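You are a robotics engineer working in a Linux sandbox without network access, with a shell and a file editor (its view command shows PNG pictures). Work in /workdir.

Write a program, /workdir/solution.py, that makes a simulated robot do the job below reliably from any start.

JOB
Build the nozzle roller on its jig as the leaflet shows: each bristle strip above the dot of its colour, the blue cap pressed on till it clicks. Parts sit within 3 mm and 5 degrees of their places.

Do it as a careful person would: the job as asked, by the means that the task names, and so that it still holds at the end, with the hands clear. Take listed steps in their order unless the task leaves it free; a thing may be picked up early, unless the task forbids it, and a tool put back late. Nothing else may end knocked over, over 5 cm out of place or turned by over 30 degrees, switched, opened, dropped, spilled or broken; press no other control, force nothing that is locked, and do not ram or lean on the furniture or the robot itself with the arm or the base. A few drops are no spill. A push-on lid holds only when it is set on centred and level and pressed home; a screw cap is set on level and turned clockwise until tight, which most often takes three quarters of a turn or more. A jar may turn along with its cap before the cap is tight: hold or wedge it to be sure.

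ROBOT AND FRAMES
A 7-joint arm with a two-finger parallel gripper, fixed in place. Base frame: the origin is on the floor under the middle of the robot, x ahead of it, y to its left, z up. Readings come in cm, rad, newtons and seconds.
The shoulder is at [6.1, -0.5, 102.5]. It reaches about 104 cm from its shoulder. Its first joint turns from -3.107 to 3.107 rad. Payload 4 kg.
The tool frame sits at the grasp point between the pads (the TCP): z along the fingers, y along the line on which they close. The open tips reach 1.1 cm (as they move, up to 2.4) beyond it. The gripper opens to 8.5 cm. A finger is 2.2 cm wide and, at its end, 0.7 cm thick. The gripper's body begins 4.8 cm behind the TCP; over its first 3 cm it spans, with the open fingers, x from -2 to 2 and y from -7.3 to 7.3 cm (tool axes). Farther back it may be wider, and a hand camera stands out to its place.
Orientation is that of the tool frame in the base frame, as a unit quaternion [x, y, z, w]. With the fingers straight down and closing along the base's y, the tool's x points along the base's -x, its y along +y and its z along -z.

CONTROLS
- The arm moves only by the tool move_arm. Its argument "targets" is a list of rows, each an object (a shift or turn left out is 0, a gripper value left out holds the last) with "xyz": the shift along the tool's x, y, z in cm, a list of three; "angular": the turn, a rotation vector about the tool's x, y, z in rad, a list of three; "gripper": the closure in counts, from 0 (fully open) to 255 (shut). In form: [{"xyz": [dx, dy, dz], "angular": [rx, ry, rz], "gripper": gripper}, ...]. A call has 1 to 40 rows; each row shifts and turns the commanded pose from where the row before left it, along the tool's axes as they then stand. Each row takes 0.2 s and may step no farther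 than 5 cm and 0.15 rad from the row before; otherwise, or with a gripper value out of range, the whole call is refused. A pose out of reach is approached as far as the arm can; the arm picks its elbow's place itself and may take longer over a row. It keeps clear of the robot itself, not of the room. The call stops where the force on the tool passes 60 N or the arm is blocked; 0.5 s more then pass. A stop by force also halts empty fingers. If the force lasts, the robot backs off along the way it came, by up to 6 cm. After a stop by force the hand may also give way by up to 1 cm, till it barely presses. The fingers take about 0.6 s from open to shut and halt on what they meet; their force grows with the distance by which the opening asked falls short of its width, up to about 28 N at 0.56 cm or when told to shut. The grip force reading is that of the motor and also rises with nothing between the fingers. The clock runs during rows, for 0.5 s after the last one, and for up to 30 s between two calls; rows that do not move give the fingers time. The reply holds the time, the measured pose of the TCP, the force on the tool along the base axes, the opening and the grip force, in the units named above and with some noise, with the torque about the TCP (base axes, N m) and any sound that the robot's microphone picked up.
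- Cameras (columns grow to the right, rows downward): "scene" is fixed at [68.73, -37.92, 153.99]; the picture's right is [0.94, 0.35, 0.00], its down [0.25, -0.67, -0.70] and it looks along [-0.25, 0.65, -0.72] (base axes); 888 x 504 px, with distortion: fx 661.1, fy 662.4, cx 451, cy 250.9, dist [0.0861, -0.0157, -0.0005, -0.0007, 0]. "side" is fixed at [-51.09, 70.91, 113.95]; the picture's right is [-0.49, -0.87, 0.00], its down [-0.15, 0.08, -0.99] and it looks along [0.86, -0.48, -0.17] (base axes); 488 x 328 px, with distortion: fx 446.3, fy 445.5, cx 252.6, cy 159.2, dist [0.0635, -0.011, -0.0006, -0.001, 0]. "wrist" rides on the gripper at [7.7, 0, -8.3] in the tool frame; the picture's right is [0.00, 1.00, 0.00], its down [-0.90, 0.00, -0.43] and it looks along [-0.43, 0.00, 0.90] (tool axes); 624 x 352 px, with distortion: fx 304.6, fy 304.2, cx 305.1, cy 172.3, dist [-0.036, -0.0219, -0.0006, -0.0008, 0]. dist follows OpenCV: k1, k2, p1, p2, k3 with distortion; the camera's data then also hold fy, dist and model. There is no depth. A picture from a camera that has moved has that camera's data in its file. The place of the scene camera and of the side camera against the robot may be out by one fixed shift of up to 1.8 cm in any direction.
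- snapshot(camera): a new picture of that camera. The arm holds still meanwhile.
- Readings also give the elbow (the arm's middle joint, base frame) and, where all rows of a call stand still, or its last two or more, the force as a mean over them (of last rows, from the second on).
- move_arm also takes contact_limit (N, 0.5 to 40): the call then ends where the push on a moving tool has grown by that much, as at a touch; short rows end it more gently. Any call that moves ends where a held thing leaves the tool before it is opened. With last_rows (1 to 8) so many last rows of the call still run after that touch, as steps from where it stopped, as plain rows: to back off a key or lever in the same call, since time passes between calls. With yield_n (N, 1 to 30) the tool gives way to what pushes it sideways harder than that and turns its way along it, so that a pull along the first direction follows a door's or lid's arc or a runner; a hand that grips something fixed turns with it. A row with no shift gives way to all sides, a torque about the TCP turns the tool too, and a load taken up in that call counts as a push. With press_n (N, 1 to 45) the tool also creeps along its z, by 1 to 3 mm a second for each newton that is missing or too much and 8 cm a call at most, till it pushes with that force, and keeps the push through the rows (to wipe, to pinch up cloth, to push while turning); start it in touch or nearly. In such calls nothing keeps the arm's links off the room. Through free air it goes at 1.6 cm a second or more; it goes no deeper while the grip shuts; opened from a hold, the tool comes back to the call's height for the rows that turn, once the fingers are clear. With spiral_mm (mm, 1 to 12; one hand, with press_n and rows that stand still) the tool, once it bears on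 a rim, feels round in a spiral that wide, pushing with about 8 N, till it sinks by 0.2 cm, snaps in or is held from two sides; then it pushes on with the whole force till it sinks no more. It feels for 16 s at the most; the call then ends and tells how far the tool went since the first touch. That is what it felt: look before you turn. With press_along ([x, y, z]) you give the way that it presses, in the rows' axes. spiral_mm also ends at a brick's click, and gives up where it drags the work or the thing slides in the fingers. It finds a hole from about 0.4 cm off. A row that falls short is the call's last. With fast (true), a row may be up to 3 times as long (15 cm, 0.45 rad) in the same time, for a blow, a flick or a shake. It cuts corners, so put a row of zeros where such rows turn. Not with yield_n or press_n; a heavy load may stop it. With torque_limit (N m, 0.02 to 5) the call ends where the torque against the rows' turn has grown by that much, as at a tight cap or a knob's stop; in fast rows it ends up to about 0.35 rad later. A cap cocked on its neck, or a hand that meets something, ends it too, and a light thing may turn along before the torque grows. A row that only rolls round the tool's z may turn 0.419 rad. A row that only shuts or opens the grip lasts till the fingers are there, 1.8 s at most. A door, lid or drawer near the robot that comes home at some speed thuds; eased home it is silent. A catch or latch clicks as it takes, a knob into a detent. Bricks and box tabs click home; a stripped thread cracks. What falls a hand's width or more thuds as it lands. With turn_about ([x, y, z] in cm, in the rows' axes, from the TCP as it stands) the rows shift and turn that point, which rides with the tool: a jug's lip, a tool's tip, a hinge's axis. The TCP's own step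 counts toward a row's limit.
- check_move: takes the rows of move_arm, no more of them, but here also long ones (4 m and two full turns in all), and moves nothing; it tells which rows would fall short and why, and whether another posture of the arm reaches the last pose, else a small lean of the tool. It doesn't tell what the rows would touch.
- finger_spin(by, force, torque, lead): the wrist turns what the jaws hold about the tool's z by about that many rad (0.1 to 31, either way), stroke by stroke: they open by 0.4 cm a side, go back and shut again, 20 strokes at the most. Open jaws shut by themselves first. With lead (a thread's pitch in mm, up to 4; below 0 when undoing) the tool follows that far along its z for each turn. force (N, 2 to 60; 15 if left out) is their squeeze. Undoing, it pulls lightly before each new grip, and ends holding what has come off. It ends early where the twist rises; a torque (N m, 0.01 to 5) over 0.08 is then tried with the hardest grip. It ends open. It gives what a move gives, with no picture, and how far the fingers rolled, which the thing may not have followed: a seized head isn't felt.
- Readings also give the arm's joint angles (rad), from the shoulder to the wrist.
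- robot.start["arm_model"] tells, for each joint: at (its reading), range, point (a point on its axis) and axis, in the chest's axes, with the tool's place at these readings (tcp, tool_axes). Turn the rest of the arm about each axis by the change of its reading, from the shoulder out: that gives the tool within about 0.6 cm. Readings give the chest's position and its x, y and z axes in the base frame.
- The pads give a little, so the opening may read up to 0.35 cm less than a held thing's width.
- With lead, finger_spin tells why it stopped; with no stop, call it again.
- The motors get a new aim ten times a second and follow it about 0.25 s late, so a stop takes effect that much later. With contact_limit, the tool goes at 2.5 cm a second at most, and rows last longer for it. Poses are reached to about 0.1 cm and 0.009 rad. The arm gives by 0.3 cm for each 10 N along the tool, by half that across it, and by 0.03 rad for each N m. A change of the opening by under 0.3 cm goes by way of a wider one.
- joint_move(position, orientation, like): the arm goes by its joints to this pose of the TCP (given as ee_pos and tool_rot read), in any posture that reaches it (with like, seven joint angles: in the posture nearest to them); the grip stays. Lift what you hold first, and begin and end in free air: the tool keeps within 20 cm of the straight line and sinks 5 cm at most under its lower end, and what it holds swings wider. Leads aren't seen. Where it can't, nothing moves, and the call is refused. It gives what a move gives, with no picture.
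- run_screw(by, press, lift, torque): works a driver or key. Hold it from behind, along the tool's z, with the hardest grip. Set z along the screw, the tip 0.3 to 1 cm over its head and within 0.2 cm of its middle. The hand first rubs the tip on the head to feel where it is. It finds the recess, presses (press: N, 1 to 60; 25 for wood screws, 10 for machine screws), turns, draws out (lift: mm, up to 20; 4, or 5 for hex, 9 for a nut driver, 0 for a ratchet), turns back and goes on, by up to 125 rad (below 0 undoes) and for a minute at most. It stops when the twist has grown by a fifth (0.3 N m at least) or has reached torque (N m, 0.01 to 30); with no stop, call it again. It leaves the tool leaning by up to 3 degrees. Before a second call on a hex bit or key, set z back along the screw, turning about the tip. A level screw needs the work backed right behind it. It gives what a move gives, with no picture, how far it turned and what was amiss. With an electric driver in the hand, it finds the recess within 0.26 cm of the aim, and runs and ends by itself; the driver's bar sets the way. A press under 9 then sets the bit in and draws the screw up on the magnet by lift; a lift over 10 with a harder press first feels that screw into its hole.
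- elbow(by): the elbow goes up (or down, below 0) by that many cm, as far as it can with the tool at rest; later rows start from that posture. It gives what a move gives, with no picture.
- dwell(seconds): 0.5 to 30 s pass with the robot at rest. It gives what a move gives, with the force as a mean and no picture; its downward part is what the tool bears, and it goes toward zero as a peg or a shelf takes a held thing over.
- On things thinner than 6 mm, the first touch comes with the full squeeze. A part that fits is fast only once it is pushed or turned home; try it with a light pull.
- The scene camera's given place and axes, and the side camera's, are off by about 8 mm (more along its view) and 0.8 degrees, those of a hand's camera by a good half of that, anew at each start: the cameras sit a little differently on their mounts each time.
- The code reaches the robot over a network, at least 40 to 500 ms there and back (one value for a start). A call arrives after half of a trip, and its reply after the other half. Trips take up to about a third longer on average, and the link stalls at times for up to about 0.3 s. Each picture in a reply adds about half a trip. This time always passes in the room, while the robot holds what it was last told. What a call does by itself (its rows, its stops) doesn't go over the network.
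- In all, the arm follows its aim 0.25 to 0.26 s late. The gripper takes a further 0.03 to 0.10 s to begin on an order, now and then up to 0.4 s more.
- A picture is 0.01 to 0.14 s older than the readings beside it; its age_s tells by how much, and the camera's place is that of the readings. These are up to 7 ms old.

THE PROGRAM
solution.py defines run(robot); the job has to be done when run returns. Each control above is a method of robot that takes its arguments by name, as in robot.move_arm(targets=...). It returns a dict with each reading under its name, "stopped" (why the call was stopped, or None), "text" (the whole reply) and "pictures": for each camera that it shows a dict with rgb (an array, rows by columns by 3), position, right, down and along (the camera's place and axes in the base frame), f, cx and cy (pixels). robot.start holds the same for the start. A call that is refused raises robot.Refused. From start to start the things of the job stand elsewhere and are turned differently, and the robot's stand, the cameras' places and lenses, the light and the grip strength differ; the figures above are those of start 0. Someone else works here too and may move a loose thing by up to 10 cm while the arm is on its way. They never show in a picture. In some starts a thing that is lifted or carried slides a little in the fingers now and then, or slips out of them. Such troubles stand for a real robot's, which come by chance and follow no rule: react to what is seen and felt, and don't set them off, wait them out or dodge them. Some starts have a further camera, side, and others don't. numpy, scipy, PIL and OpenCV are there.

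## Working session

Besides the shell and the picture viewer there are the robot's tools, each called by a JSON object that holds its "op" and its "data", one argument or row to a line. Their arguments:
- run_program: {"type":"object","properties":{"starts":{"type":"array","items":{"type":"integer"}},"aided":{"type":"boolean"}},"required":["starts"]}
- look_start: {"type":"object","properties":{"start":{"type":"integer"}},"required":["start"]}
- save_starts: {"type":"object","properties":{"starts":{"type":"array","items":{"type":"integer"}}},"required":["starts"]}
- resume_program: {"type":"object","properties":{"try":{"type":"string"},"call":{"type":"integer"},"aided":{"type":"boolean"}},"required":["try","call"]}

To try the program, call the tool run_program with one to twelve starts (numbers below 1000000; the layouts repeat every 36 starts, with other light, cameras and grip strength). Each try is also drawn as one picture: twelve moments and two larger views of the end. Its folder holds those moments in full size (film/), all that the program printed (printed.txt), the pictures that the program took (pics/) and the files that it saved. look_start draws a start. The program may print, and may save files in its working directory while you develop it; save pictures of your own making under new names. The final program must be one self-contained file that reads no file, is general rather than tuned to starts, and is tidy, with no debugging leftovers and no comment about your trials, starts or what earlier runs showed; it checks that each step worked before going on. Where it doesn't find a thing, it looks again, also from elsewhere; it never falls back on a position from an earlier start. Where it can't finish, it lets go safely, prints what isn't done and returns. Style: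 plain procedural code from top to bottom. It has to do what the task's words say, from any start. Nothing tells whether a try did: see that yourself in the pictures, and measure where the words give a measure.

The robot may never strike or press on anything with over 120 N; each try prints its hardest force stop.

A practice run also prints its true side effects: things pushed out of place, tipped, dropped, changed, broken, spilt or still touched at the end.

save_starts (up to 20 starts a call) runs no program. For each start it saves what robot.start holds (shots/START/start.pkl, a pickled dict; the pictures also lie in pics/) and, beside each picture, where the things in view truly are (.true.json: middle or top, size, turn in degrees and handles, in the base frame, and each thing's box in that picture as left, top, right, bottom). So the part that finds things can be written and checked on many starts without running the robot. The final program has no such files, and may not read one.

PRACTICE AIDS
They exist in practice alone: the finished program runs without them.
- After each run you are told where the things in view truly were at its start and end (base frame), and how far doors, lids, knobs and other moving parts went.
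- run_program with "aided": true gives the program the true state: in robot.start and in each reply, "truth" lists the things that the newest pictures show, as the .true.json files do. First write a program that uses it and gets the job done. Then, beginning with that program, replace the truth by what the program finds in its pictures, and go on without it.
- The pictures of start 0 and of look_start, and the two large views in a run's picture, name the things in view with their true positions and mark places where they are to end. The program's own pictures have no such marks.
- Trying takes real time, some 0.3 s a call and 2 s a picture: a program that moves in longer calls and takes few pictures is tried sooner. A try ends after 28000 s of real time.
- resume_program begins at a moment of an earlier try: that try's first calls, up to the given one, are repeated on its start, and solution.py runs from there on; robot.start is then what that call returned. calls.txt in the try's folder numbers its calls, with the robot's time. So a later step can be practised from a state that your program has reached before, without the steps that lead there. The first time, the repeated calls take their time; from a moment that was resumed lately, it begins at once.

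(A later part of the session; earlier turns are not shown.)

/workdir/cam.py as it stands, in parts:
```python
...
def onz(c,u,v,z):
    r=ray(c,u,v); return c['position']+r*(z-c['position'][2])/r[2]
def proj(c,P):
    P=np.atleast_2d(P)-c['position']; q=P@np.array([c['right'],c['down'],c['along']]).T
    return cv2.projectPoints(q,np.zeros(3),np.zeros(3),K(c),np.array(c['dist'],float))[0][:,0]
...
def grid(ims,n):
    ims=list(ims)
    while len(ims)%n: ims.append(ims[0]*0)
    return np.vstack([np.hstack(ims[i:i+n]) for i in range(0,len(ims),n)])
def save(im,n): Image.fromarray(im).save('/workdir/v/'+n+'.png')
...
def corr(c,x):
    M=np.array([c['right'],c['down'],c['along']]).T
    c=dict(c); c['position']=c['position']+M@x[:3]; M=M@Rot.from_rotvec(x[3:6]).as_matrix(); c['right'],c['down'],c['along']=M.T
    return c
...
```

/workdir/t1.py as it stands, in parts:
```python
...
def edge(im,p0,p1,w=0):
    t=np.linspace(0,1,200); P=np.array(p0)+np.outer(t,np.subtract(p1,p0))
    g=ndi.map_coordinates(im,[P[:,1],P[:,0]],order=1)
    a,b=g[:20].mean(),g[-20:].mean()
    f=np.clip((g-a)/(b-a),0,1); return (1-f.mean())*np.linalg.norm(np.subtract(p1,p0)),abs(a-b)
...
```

{"op": "run_program", "data": {
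  "starts": [0],
  "aided": true
}}

```text
start 0: the program ran to its end; ended at 268 s after 164 calls; force stops 0; side effects: none; picture: runs/009_start0/film.png
truly, at the start (base frame, cm): yellow bristle strip middle [41.4, 23.7, 78.5], turned -45.0 degrees; green bristle strip middle [48.4, 30.8, 78.5], turned -45.0 degrees; yellow bristle strip middle [52.0, 34.3, 78.5], turned -45.0 degrees; green bristle strip middle [44.9, 27.2, 78.5], turned -45.0 degrees; red thread guard middle [35.7, 21.4, 72.4], turned 20.0 degrees; white toothed pulley middle [65.2, 30.9, 72.6], turned -9.0 degrees; sealed bearing middle [60.8, 33.3, 72.4], turned -138.0 degrees; blue bearing cap middle [57.5, 5.7, 72.9], turned -56.0 degrees
truly, at the end (base frame, cm): yellow bristle strip middle [41.4, 23.8, 78.5], turned -45.0 degrees; green bristle strip middle [48.4, 30.8, 78.5], turned -45.0 degrees; yellow bristle strip middle [52.0, 34.3, 78.5], turned -45.0 degrees; green bristle strip middle [44.9, 27.2, 78.5], turned -45.0 degrees; red thread guard middle [35.7, 21.4, 72.4], turned 20.0 degrees; white toothed pulley middle [59.4, 22.7, 86.8], turned 171.0 degrees; sealed bearing middle [59.4, 22.6, 87.8], turned 34.0 degrees; blue bearing cap middle [59.4, 22.6, 89.4], turned -56.0 degrees; leaflet middle [73.6, 37.2, 86.8], turned -45.0 degrees; red scrap tray middle [33.8, 38.0, 73.2], turned -45.0 degrees; electric cross screwdriver middle [38.1, 57.9, 87.9], turned -45.0 degrees; way bar (green end pushed in: it drives in; red: o middle [38.4, 58.3, 82.8], slid to -0.5 (shut -0.5, open 0.5); electric cross screwdriver shaft middle [38.1, 57.9, 77.5], turned to 0.0 degrees (shut 0.0, open 360.0)
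truly, parts that move: way bar (green end pushed in: it drives in; red: o slides from -5 (shut) to 5 (open) mm: -5 at the start, -5 to -5 on the way, -5 at the end; electric cross screwdriver shaft turns from 0 (shut) to 360 (open) degrees: 0 at the start, 0 to 0 on the way, 0 at the end
s z of"]
grip [65.22, 30.89, 74.4] [0.3, -0.3, -0.6] 2.75   ['mean force', "joints allow a turn about the tool's z of"]
down [59.35, 22.62, 88.62] [-0.4, 0.5, 0.7] 2.75 stopped in row 24: the force o  ["joints allow a turn about the tool's z of", 'stopped in row 24']
bottom z 86.22
[{'name': 'white toothed pulley', 'centre': [59.4, 22.6, 86.8], 'size': [2.9, 2.8, 1.2], 'yaw': 171.0, 'tilt': 0, 'foot_top_z': [86.2, 87.4]}]
table [60.84, 33.29, 74.27] [-0.2, -0.2, 1.4] 3.77 stopped in row 7: the force on  ["joints allow a turn about the tool's z of", 'stopped in row 7']
grip [60.81, 33.32, 74.59] [0.7, -0.3, -0.3] 2.15   ['mean force', "joints allow a turn about the tool's z of"]
down [59.35, 22.64, 92.37] [2.4, -0.1, -1.3] 2.15 stopped in row 6: the force on  ["joints allow a turn about the tool's z of", 'stopped in row 6']
bottom z 89.78
[{'name': 'sealed bearing', 'centre': [59.4, 22.6, 87.8], 'size': [2.2, 2.1, 0.8], 'yaw': 34.0, 'tilt': 2, 'foot_top_z': [87.4, 88.3]}]
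table [57.63, 5.76, 74.14] [0.4, -0.5, 1.9] 4.69   ["joints allow a turn about the tool's z of"]
grip [57.48, 5.73, 74.45] [0.2, 0.1, -0.9] 3.08   ['mean force', "joints allow a turn about the tool's z of"]
down [59.37, 22.69, 91.13] [-0.3, 0.1, 1.0] 3.08 stopped in row 11: the force o  ["joints allow a turn about the tool's z of", 'stopped in row 11']
bottom z 88.67999999999999
[{'name': 'blue bearing cap', 'centre': [59.4, 22.6, 89.6], 'size': [3.1, 3.1, 1.8], 'yaw': -56.0, 'tilt': 0, 'foot_top_z': [88.7, 90.5]}]
touch [59.36, 22.65, 92.85] [-0.6, 0.6, 0.5] 0.01 stopped in row 12: the force o  ["joints allow a turn about the tool's z of", 'stopped in row 12']
press10 [59.33, 22.64, 92.69] [-1.1, -0.3, 9.1] 0.01   ['mean force', "joints allow a turn about the tool's z of", 'heard']
press15 [59.32, 22.65, 92.68] [-1.5, -0.5, 14.5] 0.01   ['mean force', "joints allow a turn about the tool's z of"]
press20 [59.32, 22.65, 92.67] [-3.9, -1.5, 20.8] 0.01   ['mean force', "joints allow a turn about the tool's z of"]
press25 [59.32, 22.65, 92.67] [-5.9, -2.9, 25.9] 0.01   ['mean force', "joints allow a turn about the tool's z of"]
press30 [59.32, 22.65, 92.66] [-6.5, -2.4, 30.6] 0.01   ['mean force', "joints allow a turn about the tool's z of"]
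press40 [59.32, 22.65, 92.65] [-10.1, -4.1, 40.7] 0.01   ['mean force', "joints allow a turn about the tool's z of"]
[{'name': 'blue bearing cap', 'centre': [59.4, 22.6, 89.4], 'size': [3.1, 3.1, 1.8], 'yaw': -56.0, 'tilt': 0, 'foot_top_z': [88.5, 90.3]}]
```

```bash
cd /workdir; head -7 runs/009_start0/printed.txt | cut -c1-150; cat > t8.py <<'E'
from cam import *
L=dict(pickle.load(open('runs/009_start0/log.pkl','rb')))
ims=[]
for n in ('guard','pulley','sealed','cap'):
  for k in ('pre','held','above','on','done'):
    im=L[n+'_'+k]['pictures']['wrist']['rgb']; y=130 if k in('pre','done') else 172
    ims.append(cv2.resize(im[y:y+150,230:380],(375,375),interpolation=cv2.INTER_CUBIC))
save(grid(ims,5),'a')
E
rm v/a.png; python3 t8.py
```

```text
table [35.6, 21.33, 75.98] [-3.1, -2.0, 1.6] 5.98 stopped in row 3: the force on  ["joints allow a turn about the tool's z of", 'stopped in row 3']
grip [35.68, 21.33, 76.07] [-0.4, 0.1, 0.0] 0.01   ['mean force', "joints allow a turn about the tool's z of"]
down [59.52, 22.65, 92.38] [-0.4, -0.3, 1.0] 0.01 stopped in row 13: the force o  ["joints allow a turn about the tool's z of", 'stopped in row 13']
bottom z 88.31
[{'name': 'red thread guard', 'centre': [35.7, 21.4, 72.4], 'size': [4.2, 4.0, 0.9], 'yaw': 20.0, 'tilt': 0, 'foot_top_z': [72.0, 72.9]}]
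table [65.15, 30.75, 74.19] [0.9, 0.5, 0.6] 4.57   ["joints allow a turn about the tool's z of"]
grip [65.22, 30.89, 74.4] [0.3, -0.3, -0.6] 2.75   ['mean force', "joints allow a turn about the tool's z of"]
```

View /workdir/v/a.png

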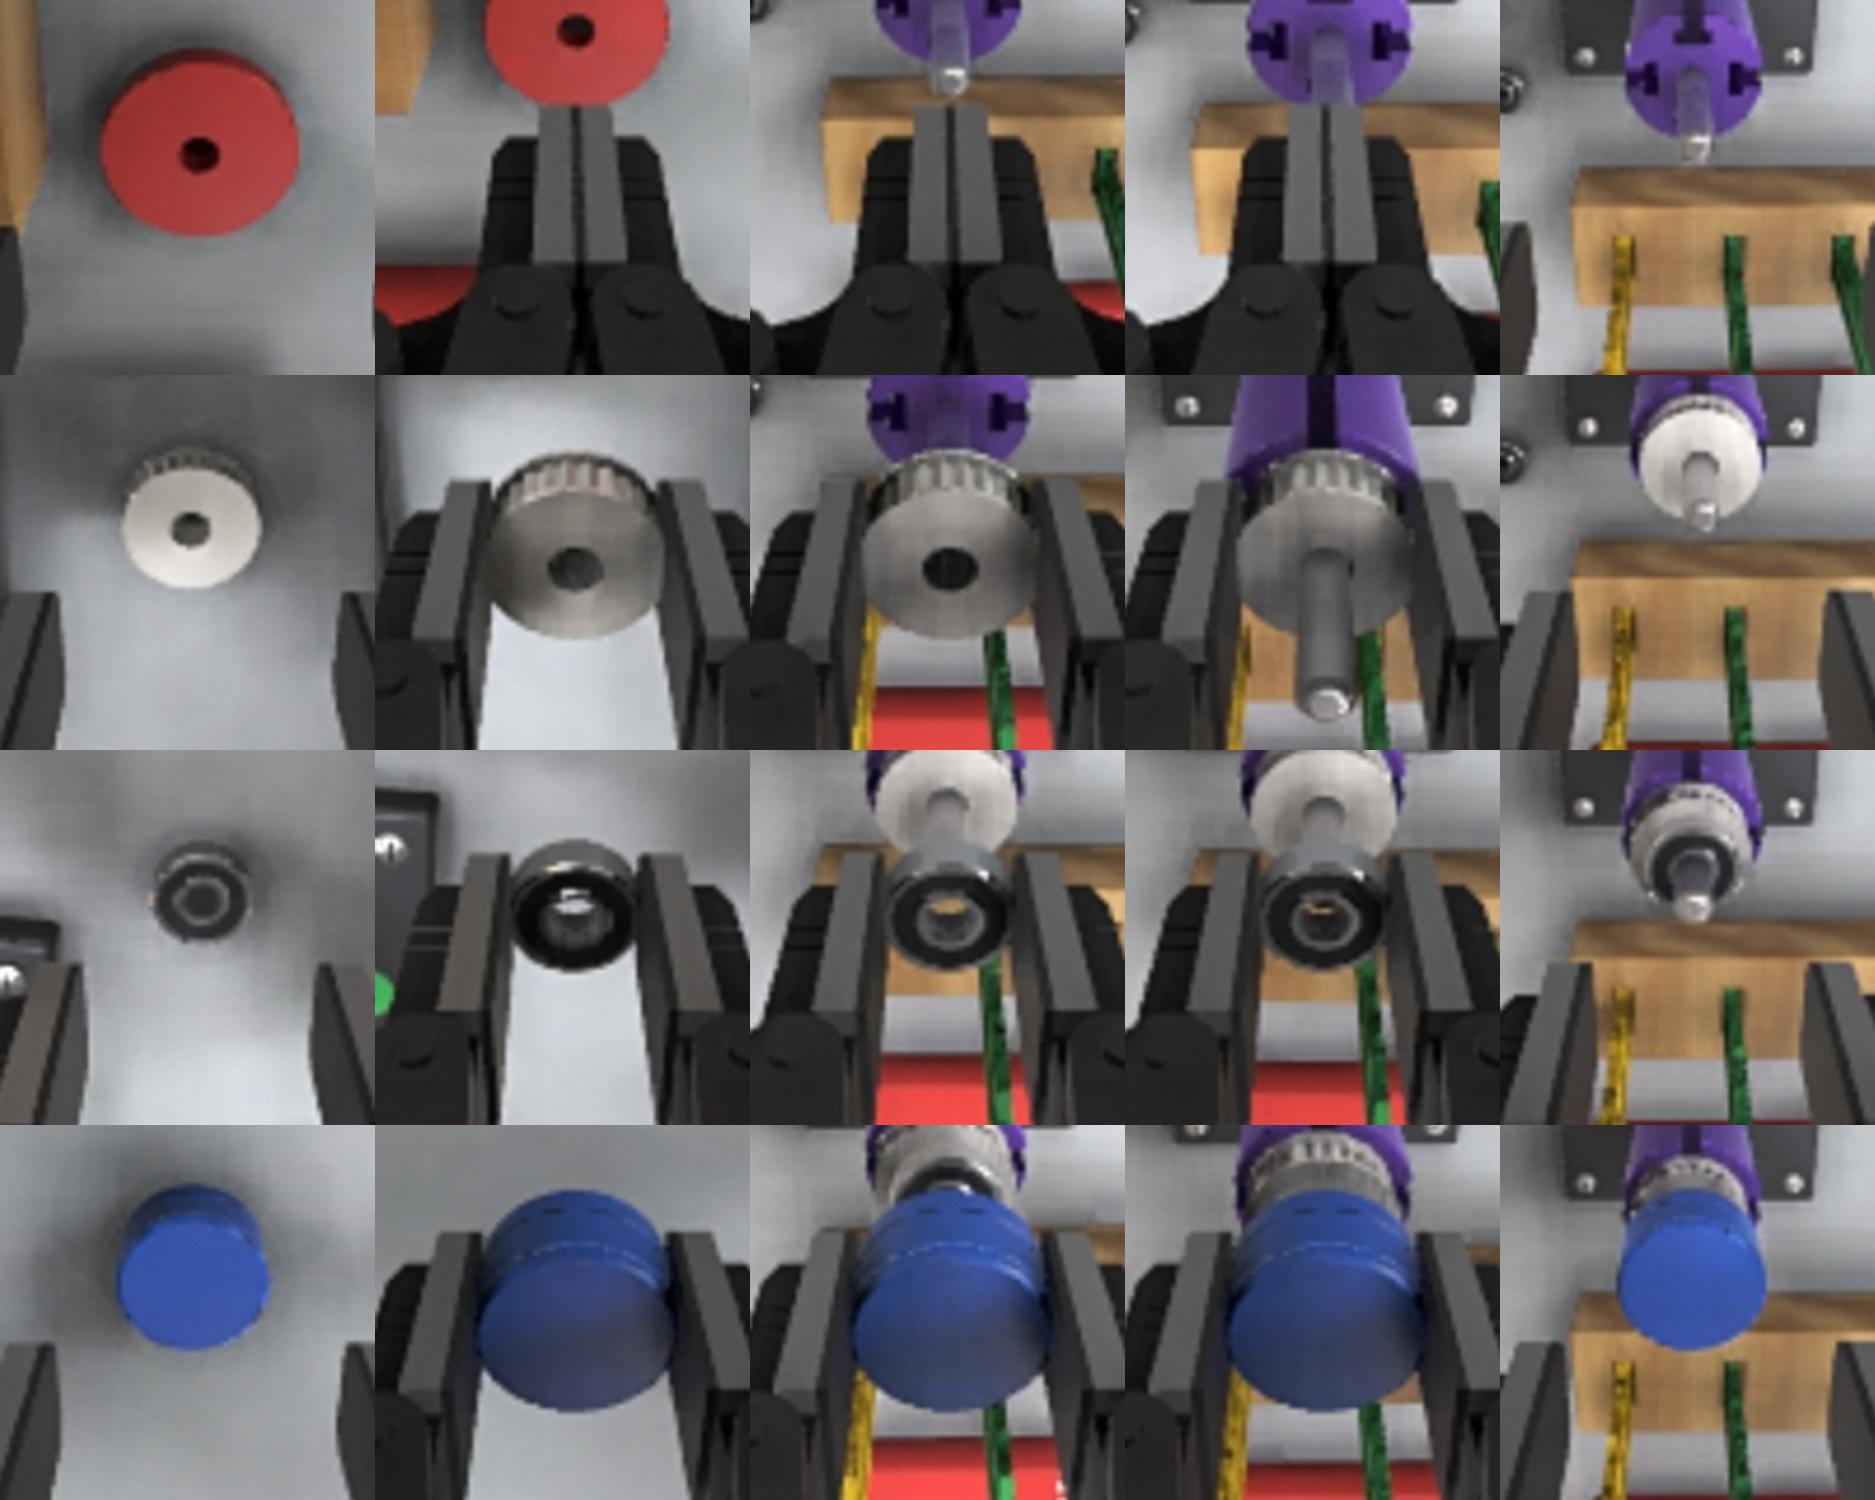

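```bash
cd /workdir; mkdir -p src; cat > src/10_head.py <<'E'
"""Builds the nozzle roller: four bristle strips, guard, pulley, bearing and cap.

Lengths are in cm, angles in rad, forces in N. A pose is a pair (position, rotation matrix).
"""
import itertools

import cv2
import numpy as np
from scipy import ndimage
from scipy.optimize import least_squares
from scipy.spatial.transform import Rotation

UP = np.array([0.0, 0.0, 1.0])
E
cat > src/20_geom.py <<'E'


# ---------------------------------------------------------------- geometry

def turn(vector):
    return Rotation.from_rotvec(vector).as_matrix()


def turn_of(matrix):
    return Rotation.from_matrix(matrix).as_rotvec()


def unit(vectors):
    return vectors / np.maximum(np.linalg.norm(vectors, axis=-1, keepdims=True), 1e-9)


def wrap(angle):
    return (angle + np.pi) % (2 * np.pi) - np.pi


def toward(angle):
    """Level unit vector(s) at this angle from the base's x."""
    return np.stack([np.cos(angle), np.sin(angle), np.zeros_like(angle, float)], -1)


def bearing_of(vector):
    return np.arctan2(vector[1], vector[0])


def hand_down(heading, lean=0.0):
    """Fingers down, the camera looking toward heading; lean tips the fingers that way too."""
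    return turn(heading * UP) @ turn([0.0, -lean, 0.0]) @ np.diag([-1.0, 1.0, -1.0])


def lattice(*axes):
    return np.array(list(itertools.product(*axes)), float)


def circle(radius, height, count):
    """Points and tangents of a level circle."""
    angles = (np.arange(count) + 0.5) * 2 * np.pi / count
    return radius * toward(angles) + height * UP, toward(angles + np.pi / 2)


def segment(start, end, count):
    """Points and tangents of a straight edge."""
    start, end = np.array(start, float), np.array(end, float)
    return np.linspace(start, end, count), np.tile(unit(end - start), (count, 1))


def joined(pieces):
    return tuple(np.concatenate(column) for column in zip(*pieces))
E
cat > src/30_pics.py <<'E'


# ---------------------------------------------------------------- pictures

def camera_of(picture):
    axes = np.array([picture["right"], picture["down"], picture["along"]], float).T
    lens = np.array([[picture["f"], 0, picture["cx"]], [0, picture.get("fy", picture["f"]), picture["cy"]], [0, 0, 1]])
    return {"rgb": np.asarray(picture["rgb"], np.float32), "position": np.array(picture["position"], float),
            "axes": axes, "lens": lens, "dist": np.array(picture.get("dist", np.zeros(5)), float)}


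def remounted(cam, mount):
    """The camera shifted and turned, in its own axes, by the error of its mount."""
    return dict(cam, position=cam["position"] + cam["axes"] @ mount[:3], axes=cam["axes"] @ turn(mount[3:6]))


def project(cam, points):
    """Pixels of the points; those behind or far beside the camera land far outside the picture."""
    local = (points - cam["position"]) @ cam["axes"]
    depth = np.maximum(local[..., 2], 1e-3)
    x, y = local[..., 0] / depth, local[..., 1] / depth
    square = x * x + y * y
    k1, k2, p1, p2, k3 = cam["dist"]
    held = np.minimum(square, 2.2)
    gain = 1 + held * (k1 + held * (k2 + held * k3))
    inside = square < 2.2
    bent = np.stack([x * gain + inside * (2 * p1 * x * y + p2 * (square + 2 * x * x)),
                     y * gain + inside * (p1 * (square + 2 * y * y) + 2 * p2 * x * y)], -1)
    return np.clip(bent * np.diag(cam["lens"])[:2] + cam["lens"][:2, 2], -5000, 5000)


def point_at_height(cam, pixel, height):
    flat = cv2.undistortPoints(np.array([[pixel]], float), cam["lens"], cam["dist"])[0, 0]
    ray = cam["axes"] @ np.append(flat, 1.0)
    return cam["position"] + ray * (height - cam["position"][2]) / min(ray[2], -0.02)


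def sample(image, pixels):
    """The image's values at these pixels; zero outside it."""
    flat = pixels.reshape(-1, 2).astype(np.float32)
    count = len(flat)
    flat = np.vstack([flat, np.zeros((-count % 1000, 2), np.float32)]).reshape(-1, 1000, 2)
    values = cv2.remap(np.asarray(image, np.float32), flat, None, cv2.INTER_LINEAR)
    return values.reshape(-1, *image.shape[2:])[:count].reshape(pixels.shape[:-1] + image.shape[2:])


def in_frame(cam, pixels, margin=4):
    rows, columns = cam["rgb"].shape[:2]
    return np.all((pixels > margin) & (pixels < np.array([columns, rows]) - 1 - margin), -1)


def colour_map(cam, name):
    """How surely each pixel has this colour, from 0 to 1."""
    hue, saturation, value = cv2.split(cv2.cvtColor(cam["rgb"], cv2.COLOR_RGB2HSV))
    middle, spread, least = COLOURS[name]
    off = np.abs((hue - middle + 180) % 360 - 180)
    return (np.clip((spread - off) / 4 + 0.5, 0, 1) * np.clip((saturation - least) / 0.12 + 0.5, 0, 1)
            * np.clip((value - 18) / 12, 0, 1))


def blobs(weights, least):
    """Label picture and (label, middle pixel, area) of the patches with at least so many pixels."""
    count, labels, stats, middles = cv2.connectedComponentsWithStats((weights > 0.5).astype(np.uint8))
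    return labels, [(i, middles[i], stats[i, 4]) for i in range(1, count) if stats[i, 4] >= least]


def outline_mask(cam, points):
    """The pixels that the convex body round these points covers."""
    mask = np.zeros(cam["rgb"].shape[:2], np.uint8)
    ahead = points[(points - cam["position"]) @ cam["axes"][:, 2] > 1]
    if len(ahead) > 2:
        cv2.fillConvexPoly(mask, cv2.convexHull(np.round(project(cam, ahead)).astype(np.int32)), 1)
    return mask


def image_normals(cam, points, tangents):
    pixels = project(cam, points)
    along = unit(project(cam, points + 0.02 * tangents) - pixels)
    return pixels, along, along[..., ::-1] * [1, -1]


def nearest_edges(cam, points, tangents, reach):
    """For each model point: the strongest edge across it within reach pixels, its normal and its contrast."""
    pixels, along, normal = image_normals(cam, points, tangents)
    steps = np.arange(-reach - 1.5, reach + 1.51, 0.25)
    line = pixels[:, None] + steps[None, :, None] * normal[:, None]
    profile = np.mean([sample(cam["rgb"], line + side * along[:, None]) for side in (-0.7, 0, 0.7)], 0)
    slope = np.linalg.norm(profile[:, 6:] - profile[:, :-6], axis=2)
    steps = steps[3:-3]
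    peak = np.argmax((slope * (1 - 0.25 * (steps / reach) ** 2))[:, 3:-3], 1) + 3
    near = np.take_along_axis(slope, peak[:, None] + np.arange(-3, 4), 1)
    weights = np.maximum(near - 0.75 * near[:, 3:4], 0) + 1e-6
    offset = steps[peak] + 0.25 * (weights @ np.arange(-3, 4)) / weights.sum(1)
    contrast = near[:, 3] * (near[:, 3] > np.maximum(near[:, 0], near[:, 6])) * in_frame(cam, pixels)
    return pixels + offset[:, None] * normal, normal, contrast
E
cat > src/15_const.py <<'E'

# Hue, spread of hue (degrees) and least saturation.
COLOURS = {"purple": (270, 24, 0.3), "blue": (220, 20, 0.42), "green": (135, 38, 0.3),
           "yellow": (52, 12, 0.6), "red": (358, 14, 0.45)}
E
cat > ba1.py <<'E'
import pickle,sys
for f in ('10_head','15_const','20_geom','30_pics'): exec(open(f'src/{f}.py').read())
L=[l for l in pickle.load(open('runs/007_start0/log.pkl','rb')) if l[0]=='view']
for mode in ('camera','tool'):
    cams=[camera_of(l[4]) for l in L]
    if mode=='tool':
        ax=np.array([[0,1,0],[-.9028,0,-.43],[-.43,0,.9028]]).T
        for c,l in zip(cams,L):
            R=Rotation.from_quat(l[3]['tool_rot']).as_matrix(); c['axes']=R@ax; c['position']=np.array(l[3]['ee_pos'])+R@[7.68,-0.02,-8.25]
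    def model(x):
        rd,rr,ht,rc,p0,p1,pw,nw=x[10:18]
        P=[];kind=[]
        for k in range(4):
            T=turn(k*np.pi/2*UP)
            a,t=circle(rr,0,16); P.append(((a+[rd,0,0])@T.T,t@T.T)); kind+=[0]*16
            ang=np.radians(np.linspace(16,74,8)); P.append(((rc*toward(ang)+ht*UP)@T.T,toward(ang+np.pi/2)@T.T)); kind+=[1]*8
            for s,e,n in [((p0,-.3,ht),(p0,.3,ht),4),((1.08,pw,ht),(1.18,pw,ht),2),((1.08,-pw,ht),(1.18,-pw,ht),2),((1.45,nw,ht),(1.6,nw,ht),2),((1.45,-nw,ht),(1.6,-nw,ht),2),((p1,.36,ht),(p1,.37,ht),1),((p1,-.36,ht),(p1,-.37,ht),1)]:
                a,t=segment(s,e,n); P.append((a@T.T,t@T.T)); kind+=[2]*n
        a,t=joined(P); T=turn(x[9]*UP)
        return a@T.T+x[6:9],t@T.T,np.array(kind)
    x=np.r_[np.load('x0.npy')[:6],59.39,22.65,73.15,np.pi/4,3.7,0.8,12.85,1.75,0.93,1.31,0.47,0.26]
    for it,reach in enumerate((3,2,1.5,1.5)):
        a,t,kind=model(x); obs=[]
        for c in cams:
            cc=remounted(c,x); e,n,w=nearest_edges(cc,a,t,reach); px=project(cc,a)
            core=outline_mask(cc,np.vstack([circle(2.1,0,20)[0],circle(2.0,12.9,20)[0]])+x[6:9]); shaft=outline_mask(cc,np.vstack([circle(.55,12.9,12)[0],circle(.55,16.9,12)[0]])+x[6:9])
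            ok=(w>20)&np.where(kind==0,sample(core,px)<.1,sample(shaft,px)<.1)
            ok&=(kind!=1)|(np.sum((a-x[6:9])[:,:2]*(cc['position']-a)[:,:2],1)<0)
            obs.append((c,ok,e[ok],n[ok]))
        def res(x):
            a=model(x)[0]
            return np.concatenate([np.sum((project(remounted(c,x),a[ok])-e)*n,1) for c,ok,e,n in obs])
        r=least_squares(res,x,loss='cauchy',f_scale=0.3); x=r.x
    sd=np.sqrt(np.diag(np.linalg.inv(r.jac.T@r.jac)))*0.2
    print(mode,len(r.fun),'med',np.median(np.abs(r.fun)).round(3),np.round(x,4).tolist(),np.round(sd,4).tolist()[:10])
    i=0
    for c,ok,e,n in obs:
        f=r.fun[i:i+ok.sum()]; i+=ok.sum(); print(np.round(np.linalg.lstsq(n,f,rcond=None)[0],2),end=' ')
    print()
    if mode=='camera': np.save('x1.npy',x)
E
python3 ba1.py
```

```text
camera 851 med 0.17 [-0.2392, -0.1614, 0.1078, 0.0001, 0.0044, -0.0012, 59.3829, 22.6668, 73.1183, 0.7869, 3.7118, 0.8135, 12.9883, 1.7763, 0.9193, 1.2887, 0.4674, 0.2495] [0.0067, 0.0106, 0.0637, 0.0003, 0.0003, 0.0009, 0.0014, 0.0014, 0.0472, 0.0012]
[0.16 0.07] [0.06 0.04] [-0.09  0.05] [0.08 0.06] [-0.11 -0.21] [0.11 0.05] [-0.16 -0.04] [ 0.13 -0.04] [-0.1  -0.08] 
tool 860 med 0.181 [-0.2134, -0.2133, -0.1282, -0.0039, 0.0038, 0.0028, 59.3849, 22.6488, 73.3147, 0.7828, 3.7152, 0.8147, 12.8867, 1.7892, 0.9275, 1.2976, 0.4685, 0.2492] [0.007, 0.0105, 0.0652, 0.0003, 0.0003, 0.0009, 0.0014, 0.0014, 0.0482, 0.0012]
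[-0.19 -0.05] [ 0.29 -0.06] [ 0.07 -0.07] [ 0.11 -0.13] [-0.12 -0.07] [-0.01  0.36] [ 0.15 -0.03] [-0.03  0.09] [-0.17  0.01] 
```

```bash
cd /workdir; cat > t9.py <<'E'
from cam import *
x=np.load('x1.npy'); x[2]=0.02
L=dict(pickle.load(open('runs/004_start0/log.pkl','rb')))
C={k:corr(r['pictures']['wrist'],x) for k,r in L.items() if 'wrist' in r['pictures']}
u=np.array([.70711,.70711,0]); v=np.array([-.70711,.70711,0]); J=np.array([59.39,22.65,72])
def tri(obs):
    A=np.zeros((3,3)); b=np.zeros(3)
    for k,px in obs:
        r=ray(C[k],*px); r/=np.linalg.norm(r); M=np.eye(3)-np.outer(r,r); A+=M; b+=M@C[k]['position']
    P=np.linalg.solve(A,b)-J; return np.round([P@u,P@v,P[2]],2)
s=lambda a,b:(a/2.5-.3,b/2.5-.3)
r=lambda a,b:s(1559-(a%1000+280),879-b%880)
print('blue',tri([('over',s(526,760)),('leaf0',s(528,222)),('leaf2',r(1525,802)),('leaf4',r(1531,1572))]))
print('botR',tri([('leaf0',s(314,148)),('leaf4',r(1832,1675))]))
print('botL',tri([('leaf0',s(1187,146)),('leaf3',r(231,1671)),('over',s(1043,705))]))
f=lambda P:np.round([(P-J)@u,(P-J)@v,P[2]-72],2)
print('top',f(onz(C['leaf0'],*s(170,832),101.5)),f(onz(C['leaf0'],*s(700,850),101.5)))
c=C['over']
for n,(a,b,z) in dict(pl0=(604,383,73.2),pl1=(793,384,73.2),pl2=(792,568,73.2),front=(600,51,72),corner=(306,59,72),tray0=(1125,120,74.4),tray1=(1324,128,74.4),tray2=(1280,570,74.4)).items(): print(n,f(onz(c,*s(a,b),z)))
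L=dict(pickle.load(open('runs/005_start0/log.pkl','rb')))
C.update({k:corr(r['pictures']['wrist'],x) for k,r in L.items()})
def cr(k,a,b):
    q=np.round(proj(C[k],[41.4,23.7,84.0])[0]); return (k,(q[0]-50+(a%500+.5)/5-.5,q[1]-50+(b%500+.5)/5-.5))
print('rack corner',tri([cr('s135',1414,70),cr('s45',88,600),('over',s(897,225))]))
print('rack corner2',tri([cr('s315',110,61),cr('s45',444,599),('over',s(1002,223))]))
for z in (75,75.6,76): print(z,f(onz(c,*s(897,225),z)),f(onz(c,*s(1002,223),z)),f(onz(c,*s(896,578),z)))
E
python3 t9.py; python3 - <<'E'
import pickle
for s in range(36): print(s,pickle.load(open(f'/workdir/shots/{s}/start.pkl','rb'))['joint angles'],end=' | ') if s%3==0 else 0
E
```

```text
blue [15.68 -9.79  4.79]
botR [ 14.41 -20.67   0.66]
botL [14.7  21.44  0.38]
top [ 23.9  -22.12  29.5 ] [23.87 -1.41 29.5 ]
pl0 [-5.64 -5.22  1.2 ]
pl1 [-5.59  5.53  1.2 ]
pl2 [5.4  5.56 1.2 ]
front [-23.87  -5.14   0.  ]
corner [-23.78 -21.74   0.  ]
tray0 [-19.89  23.08   2.4 ]
tray1 [-19.86  34.41   2.4 ]
tray2 [ 5.32 34.59  2.4 ]
rack corner [-14.28  10.94   3.31]
rack corner2 [-14.07  16.25   4.2 ]
75 [-14.25  10.9    3.  ] [-14.39  16.49   3.  ] [ 5.36 11.44  3.  ]
75.6 [-14.19  10.79   3.6 ] [-14.33  16.3    3.6 ] [ 5.13 11.33  3.6 ]
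76 [-14.15  10.72   4.  ] [-14.29  16.18   4.  ] [ 4.98 11.25  4.  ]
0 [0.241, 0.229, 0.649, 1.443, -0.138, 1.515, -2.737] | 3 [1.107, 0.222, 0.049, 1.398, -0.01, 1.522, 2.084] | 6 [0.218, 0.024, -0.216, 1.48, 0.005, 1.639, 2.707] | 9 [-0.642, 0.429, -1.216, 1.424, 0.401, 1.559, 2.594] | 12 [1.841, -0.602, 1.131, 1.518, 0.564, 1.859, 2.529] | 15 [1.494, 0.127, -0.007, 1.497, 0.0, 1.517, 1.642] | 18 [0.925, 0.056, -0.005, 1.566, 0.0, 1.52, 2.21] | 21 [1.838, -0.597, 1.131, 1.511, 0.56, 1.862, 2.538] | 24 [0.932, 0.262, 0.01, 1.422, -0.002, 1.457, 2.218] | 27 [0.328, 0.019, -0.106, 1.546, 0.003, 1.576, 2.707] | 30 [1.892, -0.391, 1.274, 1.414, 0.386, 1.827, 2.606] | 33 [1.103, 0.075, -0.007, 1.511, 0.0, 1.555, 2.032] | 
```

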